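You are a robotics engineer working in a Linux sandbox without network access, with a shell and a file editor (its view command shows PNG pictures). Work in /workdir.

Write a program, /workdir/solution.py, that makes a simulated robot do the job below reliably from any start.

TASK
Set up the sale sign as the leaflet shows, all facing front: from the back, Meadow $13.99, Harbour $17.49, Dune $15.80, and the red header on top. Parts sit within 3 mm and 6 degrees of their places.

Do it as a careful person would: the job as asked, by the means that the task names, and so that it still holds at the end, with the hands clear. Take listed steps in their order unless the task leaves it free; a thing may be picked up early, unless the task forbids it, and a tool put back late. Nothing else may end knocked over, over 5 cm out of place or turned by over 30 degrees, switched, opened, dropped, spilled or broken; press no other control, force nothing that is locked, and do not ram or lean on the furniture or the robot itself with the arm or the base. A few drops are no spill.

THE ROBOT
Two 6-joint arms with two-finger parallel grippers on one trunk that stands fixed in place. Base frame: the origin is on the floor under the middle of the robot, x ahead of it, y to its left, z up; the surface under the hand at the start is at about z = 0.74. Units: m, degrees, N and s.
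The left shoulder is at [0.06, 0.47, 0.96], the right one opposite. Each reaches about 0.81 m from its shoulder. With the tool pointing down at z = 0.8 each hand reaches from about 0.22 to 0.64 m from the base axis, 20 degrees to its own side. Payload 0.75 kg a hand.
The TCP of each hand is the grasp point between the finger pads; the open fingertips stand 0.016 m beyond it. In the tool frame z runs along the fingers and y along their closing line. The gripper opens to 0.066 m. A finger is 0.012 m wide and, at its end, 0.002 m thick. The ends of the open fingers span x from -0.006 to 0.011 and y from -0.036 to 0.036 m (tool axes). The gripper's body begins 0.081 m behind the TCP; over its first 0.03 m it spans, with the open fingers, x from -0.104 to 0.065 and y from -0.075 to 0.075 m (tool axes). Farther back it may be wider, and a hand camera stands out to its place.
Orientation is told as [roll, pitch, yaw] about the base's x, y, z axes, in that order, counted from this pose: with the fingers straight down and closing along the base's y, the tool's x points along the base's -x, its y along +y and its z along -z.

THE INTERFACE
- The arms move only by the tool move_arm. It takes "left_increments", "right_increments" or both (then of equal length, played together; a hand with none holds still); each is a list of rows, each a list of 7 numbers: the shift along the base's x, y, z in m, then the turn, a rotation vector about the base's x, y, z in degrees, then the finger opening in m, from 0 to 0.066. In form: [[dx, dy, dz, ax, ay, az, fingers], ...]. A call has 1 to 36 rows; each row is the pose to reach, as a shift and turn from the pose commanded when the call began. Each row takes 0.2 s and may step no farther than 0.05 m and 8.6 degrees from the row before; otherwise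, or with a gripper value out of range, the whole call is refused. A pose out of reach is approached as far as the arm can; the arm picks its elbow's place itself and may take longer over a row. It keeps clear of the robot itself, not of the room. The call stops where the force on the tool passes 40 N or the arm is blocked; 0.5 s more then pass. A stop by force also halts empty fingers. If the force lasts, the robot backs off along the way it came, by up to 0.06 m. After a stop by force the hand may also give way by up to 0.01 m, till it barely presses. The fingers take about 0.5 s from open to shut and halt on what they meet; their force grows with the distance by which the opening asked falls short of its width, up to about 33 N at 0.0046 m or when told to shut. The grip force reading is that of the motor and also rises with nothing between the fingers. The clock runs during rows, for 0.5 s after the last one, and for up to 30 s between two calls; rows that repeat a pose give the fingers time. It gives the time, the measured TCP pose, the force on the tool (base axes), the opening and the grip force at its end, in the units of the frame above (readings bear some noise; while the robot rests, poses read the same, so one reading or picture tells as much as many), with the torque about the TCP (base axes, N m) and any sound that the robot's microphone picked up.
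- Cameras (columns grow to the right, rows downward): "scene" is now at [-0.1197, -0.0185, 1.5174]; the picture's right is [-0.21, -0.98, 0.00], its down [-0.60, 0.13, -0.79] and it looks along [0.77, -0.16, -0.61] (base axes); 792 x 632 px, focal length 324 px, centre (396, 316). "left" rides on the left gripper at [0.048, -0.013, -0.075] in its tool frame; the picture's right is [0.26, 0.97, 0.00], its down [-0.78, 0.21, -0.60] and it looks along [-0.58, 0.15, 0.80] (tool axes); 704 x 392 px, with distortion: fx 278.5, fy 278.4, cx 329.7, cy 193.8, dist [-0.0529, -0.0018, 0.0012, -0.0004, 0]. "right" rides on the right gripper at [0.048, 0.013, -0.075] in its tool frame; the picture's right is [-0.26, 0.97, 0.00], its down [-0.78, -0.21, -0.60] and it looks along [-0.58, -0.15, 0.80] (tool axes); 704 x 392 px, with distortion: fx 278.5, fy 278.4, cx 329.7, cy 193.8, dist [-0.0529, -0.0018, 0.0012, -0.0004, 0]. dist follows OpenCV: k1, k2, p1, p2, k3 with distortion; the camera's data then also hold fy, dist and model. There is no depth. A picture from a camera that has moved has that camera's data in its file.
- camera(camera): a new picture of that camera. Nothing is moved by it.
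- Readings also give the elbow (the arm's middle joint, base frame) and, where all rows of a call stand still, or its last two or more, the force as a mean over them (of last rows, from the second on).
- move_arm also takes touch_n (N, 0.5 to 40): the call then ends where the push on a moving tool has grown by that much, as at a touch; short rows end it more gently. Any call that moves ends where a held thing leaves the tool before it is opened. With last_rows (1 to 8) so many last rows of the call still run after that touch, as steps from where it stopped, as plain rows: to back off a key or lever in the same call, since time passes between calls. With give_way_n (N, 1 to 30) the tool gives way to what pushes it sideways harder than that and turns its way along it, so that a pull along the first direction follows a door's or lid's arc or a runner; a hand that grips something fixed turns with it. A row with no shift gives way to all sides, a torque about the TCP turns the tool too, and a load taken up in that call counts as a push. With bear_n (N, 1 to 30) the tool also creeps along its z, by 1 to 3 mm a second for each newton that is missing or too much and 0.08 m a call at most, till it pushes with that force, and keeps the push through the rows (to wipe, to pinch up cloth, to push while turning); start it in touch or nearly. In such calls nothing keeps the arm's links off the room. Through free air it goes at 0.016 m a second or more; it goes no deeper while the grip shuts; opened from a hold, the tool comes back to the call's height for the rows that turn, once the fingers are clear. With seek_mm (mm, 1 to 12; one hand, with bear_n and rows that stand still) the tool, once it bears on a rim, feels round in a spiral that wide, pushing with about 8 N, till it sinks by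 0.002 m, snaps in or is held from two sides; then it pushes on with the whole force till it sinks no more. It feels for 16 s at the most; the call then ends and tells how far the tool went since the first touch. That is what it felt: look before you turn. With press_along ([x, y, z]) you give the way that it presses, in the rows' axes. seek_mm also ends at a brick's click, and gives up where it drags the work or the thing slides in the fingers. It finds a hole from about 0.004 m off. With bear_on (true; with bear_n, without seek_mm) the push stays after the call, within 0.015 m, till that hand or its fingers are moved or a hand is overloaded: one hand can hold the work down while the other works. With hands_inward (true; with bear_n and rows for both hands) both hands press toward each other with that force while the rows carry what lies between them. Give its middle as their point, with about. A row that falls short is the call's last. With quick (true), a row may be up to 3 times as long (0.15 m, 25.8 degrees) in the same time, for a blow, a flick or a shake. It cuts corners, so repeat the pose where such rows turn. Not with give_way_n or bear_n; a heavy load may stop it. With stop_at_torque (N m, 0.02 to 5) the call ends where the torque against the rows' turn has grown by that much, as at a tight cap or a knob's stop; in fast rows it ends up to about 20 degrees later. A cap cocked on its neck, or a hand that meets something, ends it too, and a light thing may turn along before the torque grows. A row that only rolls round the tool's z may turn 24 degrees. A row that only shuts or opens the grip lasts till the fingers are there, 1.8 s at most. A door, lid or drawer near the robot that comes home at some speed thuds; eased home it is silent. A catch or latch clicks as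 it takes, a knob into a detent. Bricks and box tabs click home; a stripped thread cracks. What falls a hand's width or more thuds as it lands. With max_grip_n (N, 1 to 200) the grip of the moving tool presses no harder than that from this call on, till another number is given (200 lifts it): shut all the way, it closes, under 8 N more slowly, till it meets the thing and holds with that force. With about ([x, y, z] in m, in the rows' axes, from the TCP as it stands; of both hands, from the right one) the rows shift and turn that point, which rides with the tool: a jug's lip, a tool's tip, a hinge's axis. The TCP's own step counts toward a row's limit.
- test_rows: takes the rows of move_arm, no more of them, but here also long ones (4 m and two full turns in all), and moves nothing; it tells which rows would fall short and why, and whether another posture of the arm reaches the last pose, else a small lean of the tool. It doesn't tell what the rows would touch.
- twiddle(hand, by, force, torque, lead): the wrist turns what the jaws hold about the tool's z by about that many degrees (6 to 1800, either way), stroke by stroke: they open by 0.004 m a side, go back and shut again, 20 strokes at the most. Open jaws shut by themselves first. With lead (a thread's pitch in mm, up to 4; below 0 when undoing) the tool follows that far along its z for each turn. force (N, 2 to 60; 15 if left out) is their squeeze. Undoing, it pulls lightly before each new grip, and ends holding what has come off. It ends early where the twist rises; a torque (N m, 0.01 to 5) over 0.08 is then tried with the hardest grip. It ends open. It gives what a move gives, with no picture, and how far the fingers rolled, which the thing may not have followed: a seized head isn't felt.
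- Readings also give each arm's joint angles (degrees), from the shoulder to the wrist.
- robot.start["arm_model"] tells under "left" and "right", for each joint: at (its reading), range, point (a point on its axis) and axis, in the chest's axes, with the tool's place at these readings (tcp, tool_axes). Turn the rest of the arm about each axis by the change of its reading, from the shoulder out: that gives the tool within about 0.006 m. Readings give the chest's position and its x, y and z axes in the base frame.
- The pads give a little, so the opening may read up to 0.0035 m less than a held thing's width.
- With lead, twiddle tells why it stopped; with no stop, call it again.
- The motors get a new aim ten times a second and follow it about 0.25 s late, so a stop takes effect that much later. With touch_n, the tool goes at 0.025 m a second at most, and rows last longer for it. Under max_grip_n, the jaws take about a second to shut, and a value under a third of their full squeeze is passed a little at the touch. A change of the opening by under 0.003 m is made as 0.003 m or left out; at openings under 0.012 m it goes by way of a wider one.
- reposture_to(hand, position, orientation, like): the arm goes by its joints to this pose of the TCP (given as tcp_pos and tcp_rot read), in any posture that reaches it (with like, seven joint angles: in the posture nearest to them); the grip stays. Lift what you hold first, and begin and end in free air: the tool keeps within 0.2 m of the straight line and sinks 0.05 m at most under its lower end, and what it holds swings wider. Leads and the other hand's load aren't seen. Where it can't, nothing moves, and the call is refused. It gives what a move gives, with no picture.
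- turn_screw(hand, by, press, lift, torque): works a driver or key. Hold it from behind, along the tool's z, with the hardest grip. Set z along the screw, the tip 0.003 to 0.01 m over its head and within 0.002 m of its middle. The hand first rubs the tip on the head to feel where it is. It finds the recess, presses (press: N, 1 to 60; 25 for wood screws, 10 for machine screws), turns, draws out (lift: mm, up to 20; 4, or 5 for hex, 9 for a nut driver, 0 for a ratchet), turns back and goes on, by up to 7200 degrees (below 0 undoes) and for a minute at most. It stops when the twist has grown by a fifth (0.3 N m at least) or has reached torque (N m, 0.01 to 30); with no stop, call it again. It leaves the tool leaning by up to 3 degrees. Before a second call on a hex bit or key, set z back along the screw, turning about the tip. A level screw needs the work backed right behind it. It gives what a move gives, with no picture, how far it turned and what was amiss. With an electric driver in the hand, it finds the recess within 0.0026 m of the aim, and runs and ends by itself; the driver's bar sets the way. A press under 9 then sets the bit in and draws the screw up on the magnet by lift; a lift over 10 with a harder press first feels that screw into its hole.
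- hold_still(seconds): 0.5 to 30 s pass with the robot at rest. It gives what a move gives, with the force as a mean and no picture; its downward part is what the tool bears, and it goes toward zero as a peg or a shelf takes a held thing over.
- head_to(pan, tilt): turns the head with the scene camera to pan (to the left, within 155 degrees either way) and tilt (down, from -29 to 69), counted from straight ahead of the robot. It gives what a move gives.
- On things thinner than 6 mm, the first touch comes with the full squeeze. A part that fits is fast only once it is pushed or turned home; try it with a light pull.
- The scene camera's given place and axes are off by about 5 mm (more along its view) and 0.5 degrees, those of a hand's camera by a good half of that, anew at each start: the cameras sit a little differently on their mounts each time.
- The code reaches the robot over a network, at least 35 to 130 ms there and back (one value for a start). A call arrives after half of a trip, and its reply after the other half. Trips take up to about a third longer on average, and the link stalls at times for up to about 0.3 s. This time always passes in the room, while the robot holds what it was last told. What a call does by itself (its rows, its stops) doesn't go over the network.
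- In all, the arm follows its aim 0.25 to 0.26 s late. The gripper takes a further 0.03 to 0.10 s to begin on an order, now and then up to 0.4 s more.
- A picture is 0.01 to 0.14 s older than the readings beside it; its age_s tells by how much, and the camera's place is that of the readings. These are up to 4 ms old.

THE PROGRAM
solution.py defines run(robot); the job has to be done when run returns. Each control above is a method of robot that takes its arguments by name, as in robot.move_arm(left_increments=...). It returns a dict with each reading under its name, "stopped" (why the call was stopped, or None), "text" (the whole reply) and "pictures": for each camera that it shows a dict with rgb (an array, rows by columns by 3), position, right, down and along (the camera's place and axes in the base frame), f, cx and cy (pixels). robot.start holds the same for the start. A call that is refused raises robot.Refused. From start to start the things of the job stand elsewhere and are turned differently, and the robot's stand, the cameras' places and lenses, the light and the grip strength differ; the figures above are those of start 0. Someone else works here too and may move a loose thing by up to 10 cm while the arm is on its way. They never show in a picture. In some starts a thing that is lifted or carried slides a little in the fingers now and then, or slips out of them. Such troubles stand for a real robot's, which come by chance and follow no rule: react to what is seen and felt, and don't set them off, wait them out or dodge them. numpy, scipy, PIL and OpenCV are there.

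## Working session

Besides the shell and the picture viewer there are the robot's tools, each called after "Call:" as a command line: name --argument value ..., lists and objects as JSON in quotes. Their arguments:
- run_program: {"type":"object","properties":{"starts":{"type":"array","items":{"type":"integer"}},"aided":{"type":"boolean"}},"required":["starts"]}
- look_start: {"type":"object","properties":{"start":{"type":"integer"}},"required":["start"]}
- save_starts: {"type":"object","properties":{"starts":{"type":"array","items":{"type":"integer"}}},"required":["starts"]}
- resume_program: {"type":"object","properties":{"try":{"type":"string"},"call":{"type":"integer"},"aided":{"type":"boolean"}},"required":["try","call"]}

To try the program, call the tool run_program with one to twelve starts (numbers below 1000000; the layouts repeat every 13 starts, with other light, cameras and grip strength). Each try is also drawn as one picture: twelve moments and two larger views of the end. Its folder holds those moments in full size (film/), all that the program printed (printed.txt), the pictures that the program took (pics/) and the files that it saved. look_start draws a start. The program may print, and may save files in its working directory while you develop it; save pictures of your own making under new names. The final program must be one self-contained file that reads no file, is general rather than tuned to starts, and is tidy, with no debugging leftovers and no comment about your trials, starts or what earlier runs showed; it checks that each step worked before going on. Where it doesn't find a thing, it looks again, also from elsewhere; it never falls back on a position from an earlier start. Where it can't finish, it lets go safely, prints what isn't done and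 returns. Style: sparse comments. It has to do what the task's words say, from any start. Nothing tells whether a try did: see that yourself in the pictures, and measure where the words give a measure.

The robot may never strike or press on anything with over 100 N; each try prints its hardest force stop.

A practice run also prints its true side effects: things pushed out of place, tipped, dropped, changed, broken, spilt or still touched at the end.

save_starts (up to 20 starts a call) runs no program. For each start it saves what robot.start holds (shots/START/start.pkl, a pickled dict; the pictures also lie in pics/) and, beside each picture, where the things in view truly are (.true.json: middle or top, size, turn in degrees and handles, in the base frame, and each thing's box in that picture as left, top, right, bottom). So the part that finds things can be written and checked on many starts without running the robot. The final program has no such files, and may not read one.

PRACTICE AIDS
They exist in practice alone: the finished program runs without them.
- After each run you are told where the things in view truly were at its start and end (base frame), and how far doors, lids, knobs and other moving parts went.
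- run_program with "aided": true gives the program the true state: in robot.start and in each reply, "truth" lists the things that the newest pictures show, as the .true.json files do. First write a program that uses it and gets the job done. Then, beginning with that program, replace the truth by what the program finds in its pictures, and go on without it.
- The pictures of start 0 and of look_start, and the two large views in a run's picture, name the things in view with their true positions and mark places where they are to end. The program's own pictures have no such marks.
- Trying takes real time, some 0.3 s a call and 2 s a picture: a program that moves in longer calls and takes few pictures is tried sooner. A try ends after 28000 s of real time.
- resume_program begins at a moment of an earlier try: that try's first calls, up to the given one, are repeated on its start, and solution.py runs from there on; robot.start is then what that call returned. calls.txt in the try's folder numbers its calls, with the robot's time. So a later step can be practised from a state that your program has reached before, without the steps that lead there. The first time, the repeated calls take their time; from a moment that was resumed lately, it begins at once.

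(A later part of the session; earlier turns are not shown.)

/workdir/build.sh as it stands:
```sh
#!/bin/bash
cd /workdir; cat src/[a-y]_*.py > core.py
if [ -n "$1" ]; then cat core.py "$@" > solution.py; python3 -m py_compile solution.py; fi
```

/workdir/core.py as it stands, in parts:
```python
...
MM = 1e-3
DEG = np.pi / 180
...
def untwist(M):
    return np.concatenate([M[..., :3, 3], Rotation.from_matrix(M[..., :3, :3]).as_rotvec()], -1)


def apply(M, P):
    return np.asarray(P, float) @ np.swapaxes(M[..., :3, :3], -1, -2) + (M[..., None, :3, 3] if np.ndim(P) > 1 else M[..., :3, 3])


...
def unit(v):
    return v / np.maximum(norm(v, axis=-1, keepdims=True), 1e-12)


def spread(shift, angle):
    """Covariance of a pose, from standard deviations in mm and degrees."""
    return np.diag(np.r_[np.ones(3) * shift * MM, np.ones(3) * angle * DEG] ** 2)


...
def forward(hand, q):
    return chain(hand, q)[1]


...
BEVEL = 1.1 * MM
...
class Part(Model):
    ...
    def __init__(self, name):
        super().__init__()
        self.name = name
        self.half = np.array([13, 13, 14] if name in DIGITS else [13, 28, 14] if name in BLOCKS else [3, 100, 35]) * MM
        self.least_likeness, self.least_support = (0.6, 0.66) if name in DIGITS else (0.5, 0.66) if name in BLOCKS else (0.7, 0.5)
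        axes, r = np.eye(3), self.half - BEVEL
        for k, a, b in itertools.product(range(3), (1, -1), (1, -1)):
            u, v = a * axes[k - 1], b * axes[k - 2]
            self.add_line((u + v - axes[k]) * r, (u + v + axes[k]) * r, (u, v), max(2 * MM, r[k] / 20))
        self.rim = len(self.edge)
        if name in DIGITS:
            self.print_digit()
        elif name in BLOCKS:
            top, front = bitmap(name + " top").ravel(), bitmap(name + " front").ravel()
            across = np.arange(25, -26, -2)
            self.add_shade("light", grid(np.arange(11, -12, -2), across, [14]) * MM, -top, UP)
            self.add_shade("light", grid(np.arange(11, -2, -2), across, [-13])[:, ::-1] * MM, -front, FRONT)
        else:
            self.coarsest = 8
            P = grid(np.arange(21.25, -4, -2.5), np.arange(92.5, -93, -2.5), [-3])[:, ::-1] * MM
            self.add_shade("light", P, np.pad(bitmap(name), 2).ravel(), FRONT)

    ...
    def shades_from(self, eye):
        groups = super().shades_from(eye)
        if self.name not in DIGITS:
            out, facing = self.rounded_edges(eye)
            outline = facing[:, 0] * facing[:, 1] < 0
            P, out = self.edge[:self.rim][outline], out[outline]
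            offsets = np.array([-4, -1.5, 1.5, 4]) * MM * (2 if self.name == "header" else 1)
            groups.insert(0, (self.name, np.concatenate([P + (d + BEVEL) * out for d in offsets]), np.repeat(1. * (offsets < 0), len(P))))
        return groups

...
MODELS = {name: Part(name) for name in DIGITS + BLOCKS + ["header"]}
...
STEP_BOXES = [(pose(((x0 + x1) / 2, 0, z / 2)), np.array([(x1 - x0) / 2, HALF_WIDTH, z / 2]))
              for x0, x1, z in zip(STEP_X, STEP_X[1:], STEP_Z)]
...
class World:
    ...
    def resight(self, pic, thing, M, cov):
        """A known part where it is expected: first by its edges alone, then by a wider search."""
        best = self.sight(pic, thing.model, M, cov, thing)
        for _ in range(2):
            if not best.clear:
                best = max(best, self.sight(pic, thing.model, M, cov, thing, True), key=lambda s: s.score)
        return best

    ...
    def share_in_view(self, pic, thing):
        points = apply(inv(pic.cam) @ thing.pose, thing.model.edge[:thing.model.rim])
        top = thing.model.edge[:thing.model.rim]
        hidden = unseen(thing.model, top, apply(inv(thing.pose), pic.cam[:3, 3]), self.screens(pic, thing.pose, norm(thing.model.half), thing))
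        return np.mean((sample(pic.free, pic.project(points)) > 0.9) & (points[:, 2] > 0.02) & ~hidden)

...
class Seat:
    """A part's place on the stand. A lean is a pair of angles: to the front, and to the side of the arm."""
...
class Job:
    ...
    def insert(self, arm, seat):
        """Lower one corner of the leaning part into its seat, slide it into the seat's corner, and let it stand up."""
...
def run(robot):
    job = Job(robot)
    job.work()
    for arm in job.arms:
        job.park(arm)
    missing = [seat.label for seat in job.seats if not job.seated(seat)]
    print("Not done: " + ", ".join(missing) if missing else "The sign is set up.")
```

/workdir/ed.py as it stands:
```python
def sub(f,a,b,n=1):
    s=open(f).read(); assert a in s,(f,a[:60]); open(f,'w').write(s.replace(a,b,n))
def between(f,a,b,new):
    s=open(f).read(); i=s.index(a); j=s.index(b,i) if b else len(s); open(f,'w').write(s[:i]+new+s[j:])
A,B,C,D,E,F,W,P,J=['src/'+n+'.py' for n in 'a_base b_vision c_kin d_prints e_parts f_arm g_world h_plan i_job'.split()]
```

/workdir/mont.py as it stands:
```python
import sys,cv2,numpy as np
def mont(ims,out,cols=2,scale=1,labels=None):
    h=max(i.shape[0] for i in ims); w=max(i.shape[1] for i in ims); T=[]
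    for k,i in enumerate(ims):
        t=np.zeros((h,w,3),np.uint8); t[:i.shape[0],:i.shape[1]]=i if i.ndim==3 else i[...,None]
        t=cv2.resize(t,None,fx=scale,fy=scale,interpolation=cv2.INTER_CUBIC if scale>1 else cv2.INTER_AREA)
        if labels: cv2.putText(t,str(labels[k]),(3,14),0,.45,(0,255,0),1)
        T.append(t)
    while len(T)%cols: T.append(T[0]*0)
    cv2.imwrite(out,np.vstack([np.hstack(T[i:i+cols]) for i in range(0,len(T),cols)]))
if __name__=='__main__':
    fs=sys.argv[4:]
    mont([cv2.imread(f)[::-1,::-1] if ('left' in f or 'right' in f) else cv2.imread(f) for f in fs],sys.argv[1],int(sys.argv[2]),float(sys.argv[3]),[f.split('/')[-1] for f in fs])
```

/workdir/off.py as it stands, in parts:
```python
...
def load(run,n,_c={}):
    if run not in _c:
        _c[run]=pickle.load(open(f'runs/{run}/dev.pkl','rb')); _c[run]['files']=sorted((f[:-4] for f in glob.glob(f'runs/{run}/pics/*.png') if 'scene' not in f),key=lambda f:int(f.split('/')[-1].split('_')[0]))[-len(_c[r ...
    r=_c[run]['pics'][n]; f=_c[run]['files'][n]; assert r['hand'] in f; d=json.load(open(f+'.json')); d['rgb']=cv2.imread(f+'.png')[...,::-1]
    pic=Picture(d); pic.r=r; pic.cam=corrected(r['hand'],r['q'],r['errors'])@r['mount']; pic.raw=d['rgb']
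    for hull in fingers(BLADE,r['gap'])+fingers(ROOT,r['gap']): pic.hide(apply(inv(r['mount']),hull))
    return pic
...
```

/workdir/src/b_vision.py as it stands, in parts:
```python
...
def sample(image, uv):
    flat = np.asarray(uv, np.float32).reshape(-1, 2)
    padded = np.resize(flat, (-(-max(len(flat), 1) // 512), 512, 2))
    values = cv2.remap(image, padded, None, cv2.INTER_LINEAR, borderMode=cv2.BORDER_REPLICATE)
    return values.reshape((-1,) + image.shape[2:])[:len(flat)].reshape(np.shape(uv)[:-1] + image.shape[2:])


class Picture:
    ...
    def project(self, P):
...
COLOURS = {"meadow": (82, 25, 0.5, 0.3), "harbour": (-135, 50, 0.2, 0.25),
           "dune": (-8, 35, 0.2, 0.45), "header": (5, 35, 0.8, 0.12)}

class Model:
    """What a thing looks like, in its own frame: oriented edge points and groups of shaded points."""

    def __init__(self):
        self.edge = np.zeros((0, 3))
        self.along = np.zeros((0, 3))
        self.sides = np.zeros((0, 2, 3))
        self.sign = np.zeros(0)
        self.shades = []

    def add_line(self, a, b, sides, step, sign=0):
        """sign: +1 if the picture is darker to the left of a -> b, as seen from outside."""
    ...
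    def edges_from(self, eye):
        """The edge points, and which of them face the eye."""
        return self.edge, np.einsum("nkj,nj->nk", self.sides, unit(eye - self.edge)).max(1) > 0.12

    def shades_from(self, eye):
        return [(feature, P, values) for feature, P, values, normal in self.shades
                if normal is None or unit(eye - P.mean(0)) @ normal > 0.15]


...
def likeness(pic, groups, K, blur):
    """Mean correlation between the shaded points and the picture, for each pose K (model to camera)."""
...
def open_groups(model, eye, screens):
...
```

Call:
run_program --starts '[0,1,2]' --aided true

```text
start 0: the program ran to its end; ended at 1125 s after 633 calls; force stops 0; side effects: none; picture: runs/013_start0/film.png
truly, at the start (base frame, m): dune style block middle [0.421, -0.331, 0.754], turned -61.0 degrees; harbour style block middle [0.571, -0.4, 0.754], turned -98.0 degrees; meadow style block middle [0.61, -0.319, 0.754], turned -92.0 degrees; number one cube middle [0.551, 0.14, 0.754], turned -109.0 degrees; number five cube middle [0.698, 0.146, 0.754], turned -67.0 degrees; number eight cube middle [0.639, 0.069, 0.754], turned -117.0 degrees; number zero cube middle [0.504, -0.292, 0.754], turned -84.0 degrees; number one cube middle [0.497, -0.465, 0.754], turned -65.0 degrees; number seven cube middle [0.545, 0.08, 0.754], turned -82.0 degrees; number four cube middle [0.638, 0.156, 0.754], turned -106.0 degrees; number nine cube middle [0.387, 0.057, 0.754], turned -120.0 degrees; number one cube middle [0.415, 0.232, 0.754], turned -61.0 degrees; number three cube middle [0.615, 0.297, 0.754], turned -89.0 degrees; number nine cube middle [0.48, 0.074, 0.754], turned -124.0 degrees; number nine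 cube middle [0.545, 0.296, 0.754], turned -120.0 degrees; sale header middle [0.677, -0.386, 0.781], turned -95.0 degrees
truly, at the end (base frame, m): dune style block middle [0.503, -0.026, 0.767], turned -90.0 degrees; harbour style block middle [0.569, -0.027, 0.779], turned -90.0 degrees; meadow style block middle [0.636, -0.027, 0.791], turned -90.0 degrees; number one cube middle [0.503, -0.098, 0.767], turned -91.0 degrees; number five cube middle [0.503, -0.129, 0.767], turned -90.0 degrees; number eight cube middle [0.502, -0.172, 0.767], turned -90.0 degrees; number zero cube middle [0.502, -0.204, 0.767], turned -90.0 degrees; number one cube middle [0.635, -0.099, 0.791], turned -92.0 degrees; number seven cube middle [0.569, -0.13, 0.779], turned -91.0 degrees; number four cube middle [0.568, -0.173, 0.779], turned -90.0 degrees; number nine cube middle [0.634, -0.173, 0.791], turned -91.0 degrees; number one cube middle [0.569, -0.098, 0.779], turned -90.0 degrees; number three cube middle [0.635, -0.131, 0.791], turned -90.0 degrees; number nine cube middle [0.634, -0.205, 0.791], turned -90.0 degrees; number nine cube middle [0.568, -0.205, 0.779], turned -90.0 degrees; sale header middle [0.418, 0.215, 0.775], turned -110.0 degrees
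-0.9 -8.  -0.4]
  -- drop_in c522
L147 c524 r S0.71/255 [9 1 1 1 7 3]
L148 c528 r S0.71/326 Hhea 0.90/0.95 G[  1.6 -75.6  23.9] y89.0 r-4.5 t37.5 gap5.1 [] off[-7.9 -4.9 24.8 -1.  -8.2  0.6]
L149 c530 r S0.71/450 Hhea 0.95/0.91 G[  0.8 -77.9  22.8] y89.7 r-0.7 t37.7 gap4.8 [] off[  0.4   3.9  26.7   0.8 -17.5  -0.7]
L150 c534 r S0.67/389 Hhea 0.82/0.54 G[ -1.7 -81.3  22.5] y89.9 r7.5 t35.5 gap5.1 [] off[ -0.4  -0.2  18.6   2.  -22.2   0.3]
L151 c538 r S0.79/322 Hhea 0.93/0.94 G[  0.6 -78.6  28.6] y90.4 r1.8 t38.7 gap4.8 [] off[ -8.4  -4.3  21.3  -1.9 -11.1  -1.5]
L152 c540 r S0.71/443 Hhea 0.92/0.94 G[  0.5 -78.6  28.6] y90.3 r1.0 t37.2 gap4.8 [] off[ -4.9   3.2  25.6   2.6 -16.7   0.6]
L153 c542 r S0.71/431 Hhea 0.93/0.92 G[  0.5 -78.5  28.6] y90.3 r0.9 t37.2 gap4.8 [] off[ -4.9   0.5  36.3   1.2 -13.    0.3]
L154 c544 r Hhea 0.93/0.96 G[  0.6 -78.6  28.7] y90.0 r0.8 t37.4 gap4.8 [] off[ -3.8   0.8  23.9   1.2 -13.3   0.1]
L155 c548 r S0.73/397 Hhea 0.91/0.96 G[  0.7 -77.9  29. ] y90.3 r0.2 t37.6 gap4.8 [] off[ -6.3  -0.9  22.2   0.6 -13.3  -0.1]
  -- set_down c550
L156 c552 r Hhea 0.60/0.74 G[  0.7 -77.9  29. ] y90.3 r0.2 t37.6 gap4.8 [2 2] off[ -6.3  -0.9  22.2   0.6 -13.3  -0.1]
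L157 c557 r [2 2]
  -- view c557
L158 c561 l [2 2 mea]
  -- view c565
L159 c567 l [2 2 hea har]
  -- take c567
L160 c571 r [2]
  -- LOST in take
  -- view c575
L161 c577 l [2 2 hea]
  -- take c577
L162 c581 r [2]
  -- LOST in take
  -- view c585
L163 c587 l [2 2 hea]
  -- take c587
L164 c591 r [2]
  -- LOST in take
  -- view c595
L165 c597 l [2 2 hea]
  -- take c597
L166 c601 r [2]
  -- LOST in take
  -- view c605
L167 c607 l [2 2 hea]
  -- take c607
L168 c611 r [2]
  -- LOST in take
  -- view c615
L169 c617 l [2 2 hea]
  -- take c617
L170 c621 r [2]
  -- LOST in take
  -- view c625
L171 c627 l [2 2 hea]
  -- take c627
L172 c631 r [2]
  -- LOST in take
Not done: meadow in the back row, harbour in the middle row, dune in the front row, the header
left off [ 0.4 -0.3  0.3 -1.5  0.9  2.2] gain [ 0.   0.1  0.  -0.5  0.2 -0.2] shift [-0.6  0.2  0.3]
right off [ 0.5  0.2 -0.2 -1.8  1.5 -2.1] gain [0.  0.2 0.3 0.1 0.1 0. ] shift [-1.3  0.1 -0.3]
stand [ 466.5 -111.5    0.1]
4(564,-172,777,0) 8(498,-172,766,0) 5(498,-130,766,0) 9(630,-173,789,0) 2(475,141,754,5) 9(629,-205,789,0) 0(498,-204,766,0) 1(630,-99,789,0) 2(536,203,752,-9) 1(564,-98,778,0) 1(498,-98,766,0) 7(564,-130,778,0) 9(564,-204,777,0) 3(630,-131,789,0) dun(505,-34,772,-2) mea(611,-11,801,2) har(544,-6,804,-178)
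cpu 106

start 1: the program ran to its end; ended at 1075 s after 650 calls; force stops 0; side effects: none; picture: runs/013_start1/film.png
truly, at the start (base frame, m): dune style block middle [0.434, -0.341, 0.754], turned -97.0 degrees; harbour style block middle [0.577, -0.417, 0.754], turned -101.0 degrees; meadow style block middle [0.597, -0.342, 0.754], turned -91.0 degrees; number one cube middle [0.659, 0.16, 0.754], turned -103.0 degrees; number five cube middle [0.675, 0.096, 0.754], turned -70.0 degrees; number eight cube middle [0.609, 0.051, 0.754], turned -92.0 degrees; number zero cube middle [0.545, -0.273, 0.754], turned -66.0 degrees; number one cube middle [0.353, -0.384, 0.754], turned -104.0 degrees; number seven cube middle [0.415, -0.033, 0.754], turned -97.0 degrees; number four cube middle [0.562, 0.144, 0.754], turned -96.0 degrees; number nine cube middle [0.426, 0.025, 0.754], turned -125.0 degrees; number one cube middle [0.444, 0.267, 0.754], turned -126.0 degrees; number three cube middle [0.601, 0.254, 0.754], turned -126.0 degrees; number nine cube middle [0.425, 0.177, 0.754], turned -62.0 degrees; number nine cube middle [0.664, 0.307, 0.754], turned -97.0 degrees; sale header middle [0.696, -0.377, 0.781], turned -58.0 degrees
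truly, at the end (base frame, m): dune style block middle [0.504, -0.026, 0.767], turned -90.0 degrees; harbour style block middle [0.57, -0.026, 0.779], turned -90.0 degrees; meadow style block middle [0.636, -0.026, 0.791], turned -90.0 degrees; number one cube middle [0.504, -0.098, 0.767], turned -90.0 degrees; number five cube middle [0.504, -0.13, 0.767], turned -90.0 degrees; number eight cube middle [0.504, -0.172, 0.767], turned -89.0 degrees; number zero cube middle [0.504, -0.204, 0.767], turned -90.0 degrees; number one cube middle [0.57, -0.098, 0.779], turned -89.0 degrees; number seven cube middle [0.57, -0.13, 0.779], turned -89.0 degrees; number four cube middle [0.57, -0.172, 0.779], turned -89.0 degrees; number nine cube middle [0.637, -0.204, 0.791], turned -90.0 degrees; number one cube middle [0.637, -0.097, 0.791], turned -90.0 degrees; number three cube middle [0.636, -0.13, 0.791], turned -90.0 degrees; number nine cube middle [0.636, -0.171, 0.791], turned -90.0 degrees; number nine cube middle [0.57, -0.204, 0.779], turned -90.0 degrees; sale header middle [0.401, -0.382, 0.775], turned -32.0 degrees
.6  2.2 -1.8 -0.2]
===== 8 in the front row c546
  -- take c546
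L148 c550 l [8 dun]
L149 c555 l H8 0.48/0.29 G[0.  5.4 1.4] y-90.0 r-0.0 t41.0 gap24.8 [dun]
  -- set_down c555
L150 c557 l S0.70/210 H8 0.47/0.19 G[0.  5.4 1.4] y-90.0 r-0.0 t41.0 gap24.8 []
L151 c562 l S0.72/411 [8 5]
  -- take c562
L152 c566 r S0.88/512 [8 4 9 dun har]
L153 c571 r S0.92/344 H8 0.94/0.91 G[0.9 0.2 1.3] y0.1 r-0.1 t-0.8 gap24.8 [dun har]
  -- insert c571
L154 c573 r S0.88/517 H8 0.89/0.86 G[ 1.  -0.1  0.8] y-0.3 r-0.8 t-0.9 gap24.8 [] off[  1.1  -1.4  36.7  12.6 -12.3  -0.9]
L155 c575 r S0.85/466 H8 0.89/0.91 G[ 1.1 -0.1  0.6] y-0.3 r-0.8 t-1.1 gap24.8 [] off[  0.8  -0.5  19.7  11.7 -12.   -1.5]
L156 c578 r S0.86/264 H8 0.93/0.91 G[0.8 0.1 1.1] y-0.1 r-0.2 t-1.7 gap24.8 [] off[-0.3 -0.4  1.2 -0.4 -1.3 -0.1]
  -- drop_in c579
L157 c582 r S0.87/575 [9 0 8 1 5 4 9 9 dun] off[-0.2 -0.2 -0.4  0.9 -2.   0.7]
===== 0 in the front row c582
  -- take c582
L158 c584 r S0.79/472 [9 0 8 1 5 dun har dun]
L159 c586 r S0.77/473 [0 8 1 5 dun]
L160 c593 r S0.84/294 H0 0.95/0.91 G[ 0.2 -0.6 -0.3] y89.3 r1.5 t-0.9 gap24.8 [8 1 5]
  -- insert c593
L161 c595 r S0.83/502 H0 0.96/0.90 G[ 0.1 -0.6 -0.3] y89.7 r1.8 t-0.7 gap24.8 [] off[  0.6   0.   35.1  11.9 -11.6  -1.8]
L162 c597 r S0.81/446 H0 0.96/0.90 G[ 0.1 -0.6 -0.2] y89.6 r1.9 t-0.8 gap24.8 [] off[ -0.7   1.4  18.4  12.1 -12.3  -1.2]
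L163 c601 r S0.80/269 H0 0.95/0.92 G[ 0.  -0.8  0.1] y89.8 r2.0 t-0.5 gap24.8 [] off[-0.9 -0.3  1.5 -0.2 -0.7  0.1]
  -- drop_in c602
L164 c605 r S0.80/589 [9 0 8 1 5 9 dun] off[-0.3  0.2 -0.6  1.7 -1.6 -0.6]
===== the header c605
  -- take c605
L165 c607 r [hea dun]
L166 c615 r Hhea 0.84/0.92 G[ 1.  85.9 16.5] y-90.0 r0.1 t17.4 gap4.8 []
  -- set_down c615
L167 c617 r Hhea 0.64/0.97 G[ 1.  85.9 16.5] y-90.0 r0.1 t17.4 gap4.8 [0 9]
L168 c622 r [hea 0 8]
  -- take c622
L169 c624 r []
  -- LOST in take
Not done: meadow in the back row, harbour in the middle row, dune in the front row, the header
left off [ 0.6  0.2 -0.6 -0.1  1.7 -5.6] gain [ 0.2  0.2  0.2 -0.2  0.5 -0.1] shift [-0.8 -1.3  0.1]
right off [ 2.8  0.7 -0.8 -6.1 -1.2  1.4] gain [-0.2  0.4  0.5 -0.   0.1 -0.1] shift [-1.1  0.4  0.1]
stand [ 471.4 -108.3    1.1]
9(638,-199,791,1) 0(506,-202,767,1) 8(505,-170,767,1) 1(504,-95,767,1) 5(505,-128,767,1) 7(570,-126,779,1) 1(570,-94,779,1) 1(636,-93,791,1) 4(571,-168,779,1) 2(475,143,756,5) 9(637,-167,791,1) 9(572,-200,779,1) 3(636,-125,791,1) 2(539,206,754,-7) har(568,36,757,-1) dun(723,-368,755,124)
cpu 103

start 2: the program ran to its end; ended at 1513 s after 1011 calls; force stops 0; side effects: none; picture: runs/013_start2/film.png
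truly, at the start (base frame, m): dune style block middle [0.377, -0.023, 0.754], turned -65.0 degrees; harbour style block middle [0.579, -0.249, 0.754], turned -81.0 degrees; meadow style block middle [0.594, -0.107, 0.754], turned -79.0 degrees; number one cube middle [0.526, 0.357, 0.754], turned -95.0 degrees; number five cube middle [0.659, 0.404, 0.754], turned -86.0 degrees; number eight cube middle [0.613, 0.266, 0.754], turned -75.0 degrees; number zero cube middle [0.519, -0.117, 0.754], turned -61.0 degrees; number one cube middle [0.379, -0.095, 0.754], turned -115.0 degrees; number seven cube middle [0.547, 0.311, 0.754], turned -102.0 degrees; number four cube middle [0.664, 0.306, 0.754], turned -91.0 degrees; number nine cube middle [0.451, 0.256, 0.754], turned -74.0 degrees; number one cube middle [0.558, 0.518, 0.754], turned -100.0 degrees; number three cube middle [0.719, 0.385, 0.754], turned -92.0 degrees; number nine cube middle [0.427, 0.389, 0.754], turned -85.0 degrees; number nine cube middle [0.475, 0.453, 0.754], turned -105.0 degrees; sale header middle [0.667, -0.182, 0.781], turned -97.0 degrees
truly, at the end (base frame, m): dune style block middle [0.505, 0.176, 0.767], turned -90.0 degrees; harbour style block middle [0.57, 0.175, 0.779], turned -90.0 degrees; meadow style block middle [0.636, 0.175, 0.791], turned -90.0 degrees; number one cube middle [0.503, 0.103, 0.767], turned -90.0 degrees; number five cube middle [0.503, 0.071, 0.767], turned -90.0 degrees; number eight cube middle [0.503, 0.028, 0.767], turned -91.0 degrees; number zero cube middle [0.503, -0.003, 0.767], turned -90.0 degrees; number one cube middle [0.636, 0.103, 0.791], turned -90.0 degrees; number seven cube middle [0.57, 0.07, 0.779], turned -90.0 degrees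; number four cube middle [0.569, 0.029, 0.779], turned -90.0 degrees; number nine cube middle [0.635, 0.029, 0.791], turned -90.0 degrees; number one cube middle [0.569, 0.103, 0.779], turned -90.0 degrees; number three cube middle [0.636, 0.069, 0.791], turned -90.0 degrees; number nine cube middle [0.427, 0.389, 0.754], turned -85.0 degrees; number nine cube middle [0.569, -0.004, 0.779], turned -90.0 degrees; sale header middle [0.667, -0.182, 0.781], turned -97.0 degrees
  2.9 -1.2 -0.8 -0.2]
  -- drop_in c909
L272 c912 l S0.92/420 [8 4 9 7 0 3] off[-0.7 -0.9 -0.9 -1.5 -0.8 -0.5]
===== 5 in the front row c912
  -- take c912
L273 c914 l [5]
L274 c919 l H5 0.94/0.89 G[-0.4 -0.1  1.5] y-0.1 r-0.2 t11.8 gap25.0 []
  -- insert c919
L275 c921 l S0.76/511 H5 0.91/0.91 G[-0.2  0.   1.2] y0.3 r0.2 t11.6 gap25.0 [] off[ -0.2  -0.4  36.3 -12.1 -11.7   1.1]
L276 c923 l S0.81/438 H5 0.92/0.95 G[-0.1  0.1  1.2] y0.3 r0.3 t11.7 gap25.0 [] off[  0.6   1.6  17.8 -11.8 -11.8   1.3]
L277 c927 l S0.80/448 H5 0.93/0.92 G[-0.3 -0.   1.2] y0.2 r-0.3 t11.4 gap25.0 [] off[-0.7  0.7  0.2  0.3 -0.6  0.1]
  -- drop_in c928
L278 c931 l S0.87/678 [8 5 7 1 0 1 3 dun] off[-0.7  0.7  0.2  0.7 -1.8  0.2]
===== 1 in the front row c931
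  -- take c931
L279 c933 l [2 1 2]
L280 c938 l H1 0.95/0.95 G[0.  0.9 1.3] y-90.1 r-1.0 t5.8 gap25.0 [2 9 2]
  -- insert c938
L281 c940 l S0.89/468 H1 0.60/0.89 G[0.  0.9 1.3] y-90.1 r-1.0 t5.8 gap25.0 []
L282 c942 l S0.87/437 H1 0.64/0.95 G[0.3 0.3 0.2] y-89.7 r-0.4 t4.7 gap25.0 [] off[  0.9   1.7  19.3 -13.1 -11.4   0.7]
L283 c945 l S0.75/339 H1 0.93/0.89 G[0.1 0.7 0.7] y-89.4 r-0.8 t4.0 gap25.0 [] off[-0.5  0.7 -0.1 -0.8 -0.8 -0.2]
  -- drop_in c946
L284 c949 l S0.90/535 [8 5 1 1 0 1] off[-0.5  0.7 -0.2 -1.7 -0.6  0. ]
===== the header c949
  -- take c949
L285 c953 r []
  -- LOST in take
  -- view c957
L286 c959 r [hea]
  -- take c959
L287 c961 r []
  -- LOST in take
  -- view c965
L288 c967 r [hea]
  -- take c967
L289 c969 r []
  -- LOST in take
  -- view c973
L290 c975 r [hea]
  -- take c975
L291 c977 r []
  -- LOST in take
  -- view c981
L292 c983 r [hea]
  -- take c983
L293 c985 r []
  -- LOST in take
  -- view c989
L294 c991 r [hea]
  -- take c991
L295 c993 r []
  -- LOST in take
  -- view c997
L296 c999 r [hea]
  -- take c999
L297 c1001 r []
  -- LOST in take
  -- view c1005
L298 c1007 r [hea]
  -- take c1007
L299 c1009 r []
  -- LOST in take
Not done: 9 in the back row, dune in the front row, the header
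left off [-0.4 -0.1  0.   2.7  0.1  3.8] gain [ 0.2  0.2  0.2  0.1 -0.   0. ] shift [-0.9 -0.3  0. ]
right off [-0.7  0.  -0.4  3.1 -0.7 -4. ] gain [-0.   0.3  0.1  0.1 -0.1 -0.3] shift [ 0.5  2.2 -3.6]
stand [472.5  96.4   0.1]
mea(636,180,792,0) 8(505,34,768,0) 4(571,34,779,0) 5(505,76,768,0) 9(636,34,791,0) 2(479,347,753,6) 7(571,76,780,0) 1(505,108,768,0) 1(636,108,792,0) 0(505,2,767,0) 9(423,393,752,6) 2(541,410,754,-7) 9(571,2,779,0) 1(571,108,780,0) 3(636,76,791,0) har(571,180,781,0) dun(507,182,765,1)
cpu 108
```

```bash
cd /workdir; grep -A32 '===== the header' runs/013_start0/printed.txt | cut -c1-150; grep -A30 '===== 9 in the back' runs/013_start2/printed.txt | head -50| cut -c1-150; for s in 0 1 2; do grep -E '=====|LOST' runs/013_start$s/printed.txt | sed 's/ in the / /;s/===== //;s/ row//' | tr '\n' ' ' | cut -c1-700; echo; done
```

```text
===== the header c487
  -- take c487
L135 c489 r [hea]
L136 c491 r [hea]
L137 c496 r Hhea 0.90/0.94 G[ -0.5 -84.9  21.5] y90.1 r-0.8 t36.3 gap4.8 []
  -- insert c496
L138 c498 r S0.70/497 Hhea 0.94/0.98 G[ -0.7 -85.5  22.1] y90.1 r-0.2 t35.2 gap4.8 [] off[ -4.4   2.7  45.6   2.1 -12.4  -0.1]
L139 c500 r S0.68/424 Hhea 0.89/0.96 G[ -0.6 -85.4  21.8] y90.2 r-0.1 t36.0 gap4.8 [] off[ -3.8  -0.4  20.6   0.7 -11.6  -0.9]
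L140 c504 r S0.69/363 Hhea 0.83/1.00 G[ -0.6 -85.2  22.3] y90.2 r0.2 t36.6 gap4.8 [] off[ -8.   -1.8   8.5  -1.1 -11.4   0.4]
  -- drop_in c505
L141 c507 r S0.70/350 [4 5 9 1 1 7 3 dun]
L142 c511 r S0.66/319 Hhea 0.97/0.96 G[  1.7 -80.5  25.2] y87.5 r-0.9 t36.3 gap5.4 [] off[ -9.7  -2.   25.8   1.5 -10.9   2.6]
L143 c513 r S0.67/392 Hhea 0.97/0.89 G[  3.7 -77.8  22.4] y83.6 r-2.6 t34.4 gap6.1 [] off[-11.6  -4.1  31.4   3.2 -11.6   3.8]
L144 c515 r S0.68/376 Hhea 0.97/0.91 G[  4.1 -77.9  20.7] y81.2 r-2.1 t35.1 gap6.4 [] off[-9.9  1.9 32.  -0.  -8.9  3.5]
L145 c517 r S0.72/356 Hhea 0.84/0.73 G[  4.1 -77.4  21.5] y81.4 r-3.6 t35.2 gap7.4 [] off[-5.3 -0.8 24.7  1.7 -7.9  0.4]
L146 c521 r S0.76/296 Hhea 0.91/0.80 G[  3.8 -77.4  21.7] y82.3 r-4.5 t36.2 gap7.0 [] off[-6.1 -3.3 12.  -0.9 -8.  -0.4]
  -- drop_in c522
L147 c524 r S0.71/255 [9 1 1 1 7 3]
L148 c528 r S0.71/326 Hhea 0.90/0.95 G[  1.6 -75.6  23.9] y89.0 r-4.5 t37.5 gap5.1 [] off[-7.9 -4.9 24.8 -1.  -8.2  0.6]
L149 c530 r S0.71/450 Hhea 0.95/0.91 G[  0.8 -77.9  22.8] y89.7 r-0.7 t37.7 gap4.8 [] off[  0.4   3.9  26.7   0.8 -17.5  -0.7]
L150 c534 r S0.67/389 Hhea 0.82/0.54 G[ -1.7 -81.3  22.5] y89.9 r7.5 t35.5 gap5.1 [] off[ -0.4  -0.2  18.6   2.  -22.2   0.3]
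L151 c538 r S0.79/322 Hhea 0.93/0.94 G[  0.6 -78.6  28.6] y90.4 r1.8 t38.7 gap4.8 [] off[ -8.4  -4.3  21.3  -1.9 -11.1  -1.5]
L152 c540 r S0.71/443 Hhea 0.92/0.94 G[  0.5 -78.6  28.6] y90.3 r1.0 t37.2 gap4.8 [] off[ -4.9   3.2  25.6   2.6 -16.7   0.6]
L153 c542 r S0.71/431 Hhea 0.93/0.92 G[  0.5 -78.5  28.6] y90.3 r0.9 t37.2 gap4.8 [] off[ -4.9   0.5  36.3   1.2 -13.    0.3]
L154 c544 r Hhea 0.93/0.96 G[  0.6 -78.6  28.7] y90.0 r0.8 t37.4 gap4.8 [] off[ -3.8   0.8  23.9   1.2 -13.3   0.1]
L155 c548 r S0.73/397 Hhea 0.91/0.96 G[  0.7 -77.9  29. ] y90.3 r0.2 t37.6 gap4.8 [] off[ -6.3  -0.9  22.2   0.6 -13.3  -0.1]
  -- set_down c550
L156 c552 r Hhea 0.60/0.74 G[  0.7 -77.9  29. ] y90.3 r0.2 t37.6 gap4.8 [2 2] off[ -6.3  -0.9  22.2   0.6 -13.3  -0.1]
L157 c557 r [2 2]
  -- view c557
L158 c561 l [2 2 mea]
  -- view c565
L159 c567 l [2 2 hea har]
===== 9 in the back row c93
  -- take c93
L25 c95 l S0.89/487 [9 2 9]
L26 c101 l S0.85/376 H9 0.87/0.94 G[-7.  -0.2  6.5] y0.1 r0.6 t41.0 gap25.0 [2 9]
  -- insert c101
L27 c103 l S0.90/498 H9 0.88/0.91 G[-6.4 -0.1  6.4] y0.6 r0.8 t41.0 gap25.0 [] off[  0.5  -1.8  36.1 -18.3 -11.5   1.3]
L28 c105 l S0.83/364 H9 0.87/0.91 G[-6.7 -0.1  6.5] y0.8 r1.1 t41.0 gap25.0 [] off[ -0.9   1.4  16.4 -18.  -11.3   1.6]
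L29 c107 l S0.84/316 H9 0.84/0.92 G[-6.8 -0.2  6.5] y0.8 r1.1 t40.9 gap25.0 [] off[ -1.3   5.5  11.6 -18.7  -6.9   0.8]
L30 c111 l S0.91/489 H9 0.88/0.93 G[-6.5 -0.1  6.4] y0.9 r1.0 t41.0 gap25.0 [] off[ -0.2   2.8  33.6 -17.6 -11.2   1.8]
L31 c113 l S0.87/417 H9 0.88/0.92 G[-6.6 -0.1  6.4] y0.8 r1.1 t40.9 gap25.0 [] off[ -1.1   1.6  18.8 -17.9 -11.9   2.1]
L32 c117 l S0.83/319 H9 0.84/0.93 G[-6.7 -0.2  6.4] y0.8 r1.1 t40.9 gap25.0 [] off[ -1.5   5.5  11.6 -18.6  -6.8   0.7]
L33 c121 l S0.92/508 H9 0.88/0.91 G[-6.4 -0.1  6.3] y0.8 r0.9 t40.9 gap25.0 [] off[  0.2   2.1  36.4 -18.  -11.7   2.2]
L34 c123 l S0.86/409 H9 0.88/0.93 G[-6.6 -0.1  6.4] y0.8 r1.1 t40.9 gap25.0 [] off[ -0.2   1.3  18.9 -18.1 -11.8   2.1]
L35 c127 l S0.82/302 H9 0.83/0.92 G[-6.5 -0.1  6.4] y0.6 r1.0 t40.9 gap25.0 [] off[ -1.2   4.4  10.1 -18.5  -6.7   0.9]
L36 c131 l S0.90/485 H9 0.88/0.91 G[-6.5 -0.1  6.4] y0.8 r0.9 t40.9 gap25.0 [] off[ -0.5   2.4  34.4 -18.2 -11.6   1.7]
L37 c133 l S0.84/409 H9 0.87/0.90 G[-6.6 -0.1  6.4] y0.8 r1.0 t40.7 gap25.0 [] off[ -0.3   0.7  20.2 -18.3 -12.2   1.8]
L38 c137 l S0.82/303 H9 0.83/0.95 G[-6.6 -0.1  6.4] y0.6 r0.9 t40.6 gap25.0 [] off[ -1.2   4.8  10.6 -18.7  -6.9   0.9]
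L39 c141 l S0.90/497 H9 0.88/0.93 G[-6.4 -0.1  6.3] y0.8 r1.0 t40.6 gap25.0 [] off[  0.9   3.5  35.  -18.  -11.6   2. ]
L40 c143 l S0.86/405 H9 0.87/0.91 G[-6.6 -0.1  6.4] y0.8 r1.0 t40.6 gap25.0 [] off[ -0.3  -1.3  21.3 -18.7 -11.9   1.8]
L41 c147 l S0.83/302 H9 0.83/0.93 G[-6.7 -0.1  6.4] y0.6 r1.0 t40.4 gap25.0 [] off[ -1.1   4.6  10.4 -18.6  -6.9   0.9]
L42 c151 l S0.90/480 H9 0.88/0.94 G[-6.5 -0.1  6.3] y0.8 r0.9 t40.4 gap25.0 [] off[ -0.    1.8  34.4 -18.  -11.6   1.5]
L43 c153 l S0.86/425 H9 0.88/0.93 G[-6.6 -0.1  6.4] y0.8 r1.0 t40.3 gap25.0 [] off[  0.9   0.3  22.8 -18.4 -12.1   1.8]
L44 c157 l S0.83/311 H9 0.84/0.94 G[-6.7 -0.1  6.4] y0.7 r1.0 t40.3 gap25.0 [] off[ -1.2   5.3  11.5 -18.6  -6.7   0.8]
  -- set_down c159
L45 c161 l H9 0.91/0.95 G[-6.9 -0.2  6.5] y0.3 r0.4 t40.4 gap25.0 [0]
L46 c166 l [9 1 0]
  -- take c166
L47 c168 l [9 0]
L48 c173 l H9 0.91/0.93 G[-4.2 -0.2  7.9] y0.1 r0.9 t41.7 gap25.0 [0]
  -- insert c173
L49 c175 l S0.91/528 H9 0.86/0.88 G[-3.6 -0.1  7.7] y0.5 r1.2 t41.7 gap25.0 [] off[  0.1   1.4  36.3 -18.6 -12.    1.6]
--
===== 9 in the back row c671
  -- take c671
L201 c673 l S0.89/276 [9 1 0]
L202 c678 l H9 0.87/0.93 G[-6.1 -0.2  3.9] y0.1 r1.2 t41.2 gap25.0 [1]
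  -- insert c678
L203 c680 l S0.89/584 H9 0.88/0.89 G[-5.9 -0.1  3.9] y0.5 r1.7 t41.1 gap25.0 [] off[ -0.9  -0.6  34.2 -12.1 -12.1   0.7]
L204 c682 l S0.80/472 H9 0.87/0.91 G[-5.9 -0.1  3.9] y0.6 r1.7 t40.9 gap25.0 [] off[  0.    1.7  18.3 -11.9 -12.1   1.6]
L205 c686 l S0.83/404 H9 0.82/0.89 G[-5.8 -0.1  3.9] y0.4 r1.4 t40.8 gap25.0 [] off[ -0.7   2.7   7.7 -11.4  -4.8   0.2]
  -- drop_in c687
L206 c690 l S0.94/738 [hea mea 9] off[-0.5  0.6 -0.3  0.3 -1.5 -0.4]
===== 3 in the back row c690
  -- take c690
L207 c692 l [3]
L208 c699 l H3 0.90/0.93 G[-7.3 -0.2  0.6] y0.7 r0.7 t34.4 gap25.0 []
  -- insert c699
L209 c701 l S0.84/475 H3 0.86/0.95 G[-6.8 -0.1  0.4] y1.3 r1.2 t34.6 gap25.0 [] off[ -0.7  -0.8  35.4 -13.  -11.8   0.6]
L210 c703 l S0.81/448 H3 0.86/0.97 G[-6.8 -0.1  0.4] y1.4 r1.2 t34.7 gap25.0 [] off[ -0.1   1.   19.7 -12.4 -11.7   1.3]
L211 c707 l S0.78/408 H3 0.85/0.93 G[-6.7 -0.1  0.3] y0.9 r0.9 t34.4 gap25.0 [] off[-0.4  0.8  1.7 -4.3 -0.9  0.4]
meadow back c46 1 back c68 3 back c88 9 back c124 9 back c143 harbour middle c161 1 middle c183 7 middle c223 4 middle c264 9 middle c301 dune front c337 1 front c356 5 front c393 8 front c432 0 front c469 the header c487   -- LOST in take   -- LOST in take   -- LOST in take   -- LOST in take   -- LOST in take   -- LOST in take   -- LOST in take 

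meadow back c46 1 back c87 3 back c128 9 back c217 9 back c260 harbour middle c283 1 middle c304 7 middle c325 4 middle c344 9 middle c382 dune front c423   -- LOST in take   -- LOST in take 1 front c466 5 front c506 8 front c546 0 front c582 the header c605   -- LOST in take 

meadow back c56 9 back c93 9 back c671 3 back c690 1 back c711 harbour middle c730   -- LOST in take 9 middle c771 4 middle c792 7 middle c811 1 middle c830 dune front c849 0 front c871 8 front c892 5 front c912 1 front c931 the header c949   -- LOST in take   -- LOST in take   -- LOST in take   -- LOST in take   -- LOST in take   -- LOST in take   -- LOST in take   -- LOST in take 
```

```bash
cd /workdir; python3 - <<'E'
import cv2
from mont import mont
L=[(0,141),(0,157),(0,160),(1,169),(2,285),(1,168)]
mont([cv2.imread(f'runs/013_start{s}/L{n:03d}.jpg') for s,n in L],'v/a.png',2,1,L)
E
```

```text
(no output)
```

View /workdir/v/a.png

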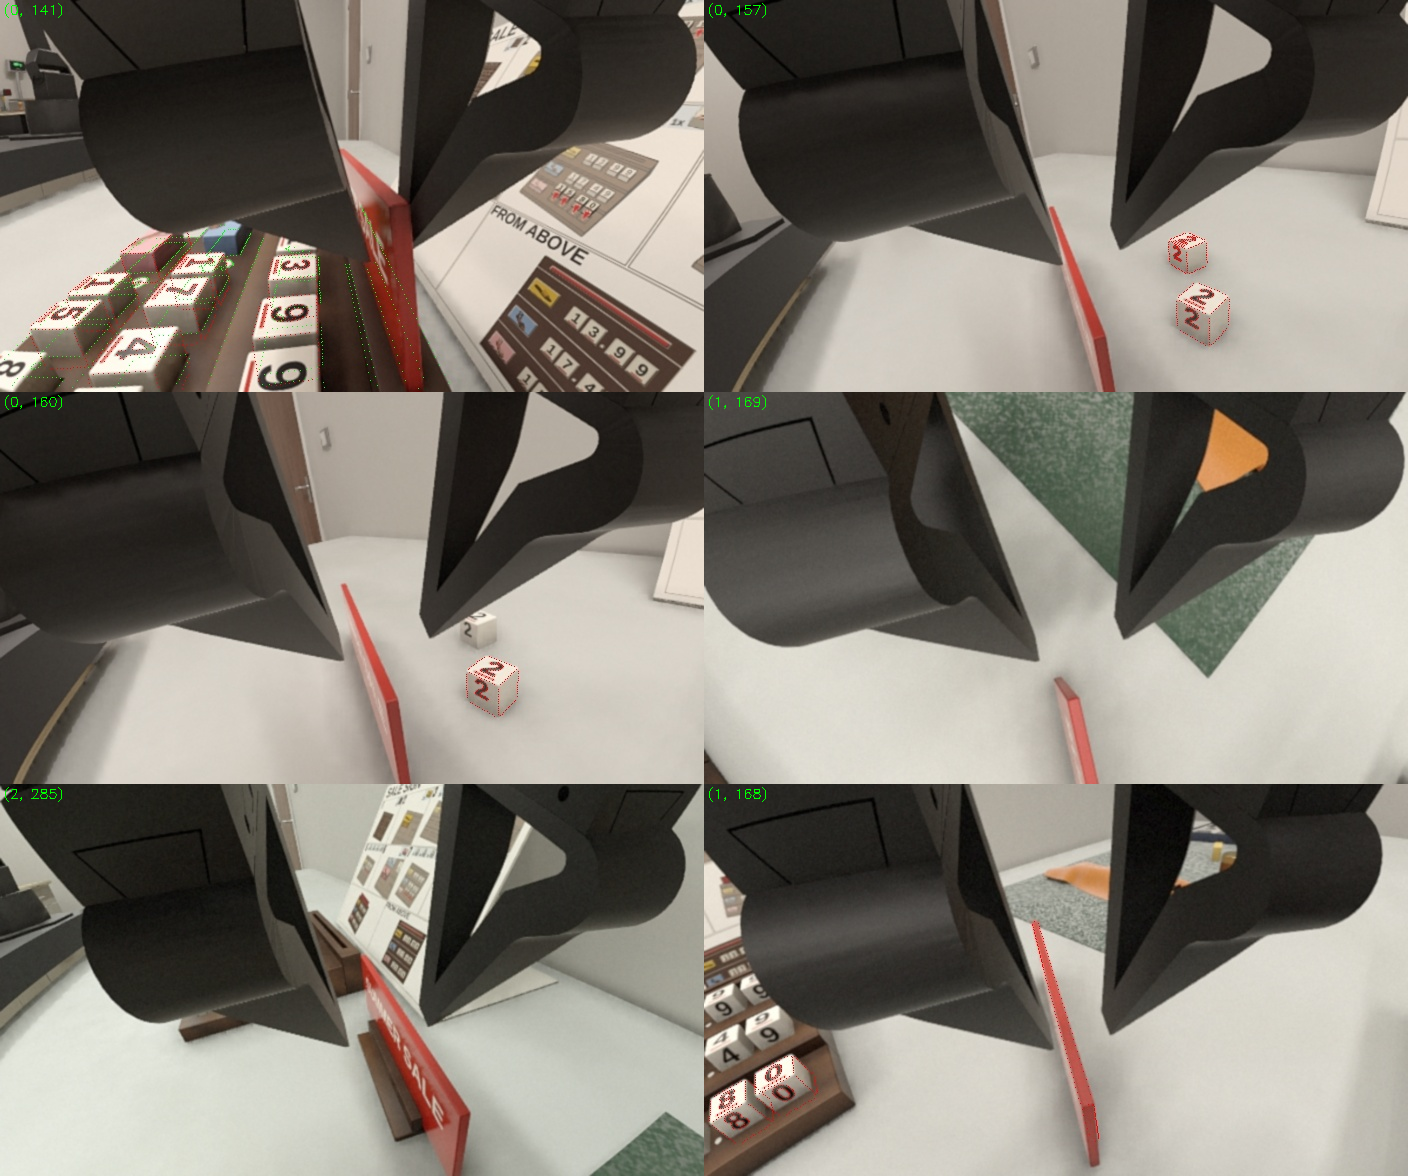

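```bash
cd /workdir; python3 - <<'E'
from ed import *
sub(B,'"header": (5, 35, 0.8, 0.12)','"header": (2, 28, 0.5, 0.12)')
sub(E,'''            offsets = np.array([-4, -1.5, 1.5, 4]) * MM * (2 if self.name == "header" else 1)
            groups.insert(0, (self.name, np.concatenate([P + (d + BEVEL) * out for d in offsets]), np.repeat(1. * (offsets < 0), len(P))))
''','''            out = out * np.clip(norm(eye - P, axis=1, keepdims=True) / 130, 0.6 * MM, 3 * MM)
            inside = np.repeat([1., 1, 0, 0], len(P))
            groups.insert(0, (self.name, np.concatenate([P + BEVEL * unit(out) + d * out for d in (-2.6, -1, 1, 2.6)]), inside))
''')
sub(B,"unit(eye - P.mean(0)) @ normal > 0.15]","unit(eye - P.mean(0)) @ normal > self.least_facing]")
sub(B,'''    def __init__(self):
        self.edge = np.zeros((0, 3))''','''    least_facing = 0.15

    def __init__(self):
        self.edge = np.zeros((0, 3))''')
sub(B,'''groups of shaded points."""

    least''','''groups of shaded points."""
    least''')
sub(E,"            self.coarsest = 8\n","            self.coarsest, self.least_facing = 8, 0.3\n")
E
./build.sh; cat > t_h2.py <<'E'
from off import *
import types
H=MODELS['header']; ims=[]; labs=[]
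def go(run,n,m,M=None):
    pic=load(run,n); r=pic.r
    if M is None:
        rr=load(run,m).r; M=[M for k,M in rr['things'] if k=='header'][0]
    elif M=='seat': M=r['stand']@Seat('header').pose
    w=World([]); w.stand=r['stand']; w.fixtures=STEP_BOXES; th=types.SimpleNamespace(model=H,name='header',pose=M)
    s=w.resight(pic,th,M,spread(4,3)); gs=open_groups(H,inv(s.fit.K)[:3,3],())
    print(run,n,'share %.2f like %.2f'%(w.share_in_view(pic,th),s.likeness),[round(float(likeness(pic,[g],s.fit.K,0)),2) for g in gs],'sup %.2f n%d'%(s.fit.support,s.fit.count),(untwist(inv(M)@s.pose)*U).round(1))
    im=pic.raw[...,::-1].copy(); P,k=H.edges_from(inv(s.fit.K)[:3,3]); uv=pic.project(apply(s.fit.K,P))
    for u in uv[k&(sample(pic.free,uv)>.9)]: im[int(u[1]+.5),int(u[0]+.5)]=(0,255,0)
    ims.append(im[::-1,::-1][:,200:560]); labs.append(n)
go('013_start0',141,140); go('013_start0',141,0,'seat'); go('013_start0',147,0,'seat'); go('013_start0',157,156); go('013_start0',160,159); go('013_start0',159,159); go('013_start0',135,134)
go('013_start1',169,168); go('013_start1',168,168); go('013_start2',285,284); go('013_start2',287,286); go('013_start2',286,286); go('012_start0',23,0,'seat'); go('012_start0',24,0,'seat'); go('012_start0',25,0,'seat');  go('012_start0',23,22)
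mont(ims,'v/a.png',4,1,labs)
E
python3 t_h2.py
```

```text
013_start0 141 share 0.27 like 0.99 [0.94] sup 0.95 n42 [ 0.9 -4.6  3.1 -1.8  3.  -0.4]
013_start0 141 share 0.31 like 0.94 [0.79] sup 0.95 n42 [-0.2  1.5  5.1 -5.1 -7.9 -2.7]
013_start0 147 share 0.24 like 0.99 [0.75] sup 0.80 n61 [-0.6  0.4 -2.7 -1.7 -5.3 -2. ]
013_start0 157 share 0.00 like 0.00 [0.0, 0.0] sup 0.00 n0 [ 0.  0. -0. -0.  0.  0.]
013_start0 160 share 0.93 like 0.86 [0.86] sup 0.70 n141 [ 6.4  3.4 -8.6 -4.5 -5.  -1. ]
013_start0 159 share 1.00 like 0.94 [0.94] sup 0.94 n188 [ 0.   0.1 -0.1 -0.1 -0.  -0. ]
013_start0 135 share 0.70 like 0.79 [0.79] sup 0.90 n140 [ 9.6  9.2 -4.8  0.3 -2.6 -6.7]
013_start1 169 share 0.46 like 0.92 [0.92] sup 0.68 n60 [-5.1 23.5  3.3  6.8 -3.5  4.4]
013_start1 168 share 1.00 like 0.98 [0.98] sup 0.97 n149 [-0.2 -3.6 -4.3 -1.6 -0.2  0.1]
013_start2 285 share 1.00 like -0.07 [-0.07] sup 0.36 n149 [-0.6 -0.3  0.3 -2.3 -0.  -0. ]
013_start2 287 share 0.48 like 0.90 [0.9] sup 1.00 n72 [-3.3  0.6 -1.1  0.   1.   0.6]
013_start2 286 share 1.00 like 0.95 [0.95, 0.96] sup 0.99 n188 [-0. -0. -0. -0. -0.  0.]
012_start0 23 share 0.28 like 0.97 [0.87] sup 0.92 n52 [-3.1  2.8  1.7  0.4 -7.9 -0.2]
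012_start0 24 share 0.64 like 0.88 [0.85] sup 0.92 n142 [-2.5 -4.4  2.1 -0.5  0.2 -0.5]
012_start0 25 share 0.23 like 0.87 [0.87, 0.83] sup 0.97 n65 [-0.9  0.   1.4 -0.1 -4.1 -0.3]
012_start0 23 share 0.34 like 0.92 [0.92] sup 0.85 n73 [ 0.2  5.7 -7.3  3.1  4.1  1.9]
```

```bash
cd /workdir; python3 - <<'E'
from off import *
for run in('012_start0','013_start0','013_start1'):
    d=pickle.load(open(f'runs/{run}/dev.pkl','rb')); k=0
    for h,q0,a0,path,aim,q,held in d['moves']:
        if held=='header' and k<7:
            k+=1; A=forward(h,path[-1]); Bq=forward(h,q); print(run[:3],len(path),(q-path[-1])/DEG,(Bq[:3,3]-A[:3,3])*1e3,Rotation.from_matrix(Bq[:3,:3]@A[:3,:3].T).as_rotvec()/DEG)
E
```

```text
012 4 [ 0.02  0.54 -1.64 -0.23  0.89  0.49] [ 1.13 -0.56  2.7 ] [-0.2  -0.05  0.08]
012 22 [-0.02 -0.69  1.34 -0.16 -0.53 -0.31] [-0.98 -1.36 -0.38] [-0.27 -0.03  0.  ]
012 2 [ 0.09 -0.21  0.56 -0.17 -0.36 -0.37] [-0.41  0.25 -1.04] [-0.25 -0.2   0.24]
012 1 [ 0.07  0.42 -0.96 -0.17  0.52  0.19] [0.21 0.64 0.51] [-0.1  -0.03  0.15]
012 6 [-0.11 -0.11 -0.04 -0.13 -0.24  0.38] [ 1.69 -1.36  1.63] [ 0.06 -0.19 -0.53]
012 4 [ 0.2  -0.12  0.2   0.03 -0.56 -0.21] [0.49 2.17 0.71] [ 0.07 -0.51  0.1 ]
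012 2 [ 0.03 -0.4   0.32  0.21 -0.35  0.01] [0.5  0.87 3.17] [ 0.3  -0.31 -0.15]
013 4 [ 0.02  0.1   0.35 -0.21 -0.07 -0.12] [-1.42 -0.1  -3.43] [-0.16  0.36  0.11]
013 17 [ 0.12 -1.05  1.32 -0.19 -0.51 -0.18] [-0.92  0.34  3.73] [-0.18 -0.29 -0.05]
013 2 [-0.03 -1.34  2.55 -0.15 -1.14 -0.76] [-0.57 -1.74  0.05] [-0.35 -0.23 -0.13]
013 1 [ 0.09 -6.8   7.84 -0.01 -0.66 -0.85] [-6.3  -0.84 29.81] [-0.23 -0.04  0.35]
013 3 [ 0.01 -6.65  9.27 -0.01 -1.48 -1.33] [-6.5  -2.24 19.91] [-0.49  0.57  0.15]
013 22 [ 0.07 -0.37  0.4  -0.24 -0.22 -0.09] [0.01 0.03 1.42] [-0.22 -0.25  0.02]
013 2 [ 0.71 -0.24  0.26 -0.38 -0.09  0.46] [-3.09  6.56  0.53] [-0.27  0.13  0.28]
013 4 [-0.1  -0.06  0.26  0.24  0.1   0.12] [-1.14 -0.56 -1.  ] [ 0.15  0.35 -0.24]
013 17 [ 0.08  0.06  0.06 -0.01 -0.02  0.32] [-0.58  0.13 -0.54] [ 0.    0.05 -0.22]
013 4 [-0.07 -0.02  0.13  0.01 -0.25  0.1 ] [-0.19 -0.14 -0.32] [ 0.17 -0.05 -0.12]
```

```bash
cd /workdir; python3 - <<'E'
import cv2
from mont import mont
L=[(0,138),(0,140)]
mont([cv2.imread(f'runs/013_start{s}/L{n:03d}.jpg')[150:,:480] for s,n in L],'v/a.png',1,2.4,L)
E
```

```text
(no output)
```

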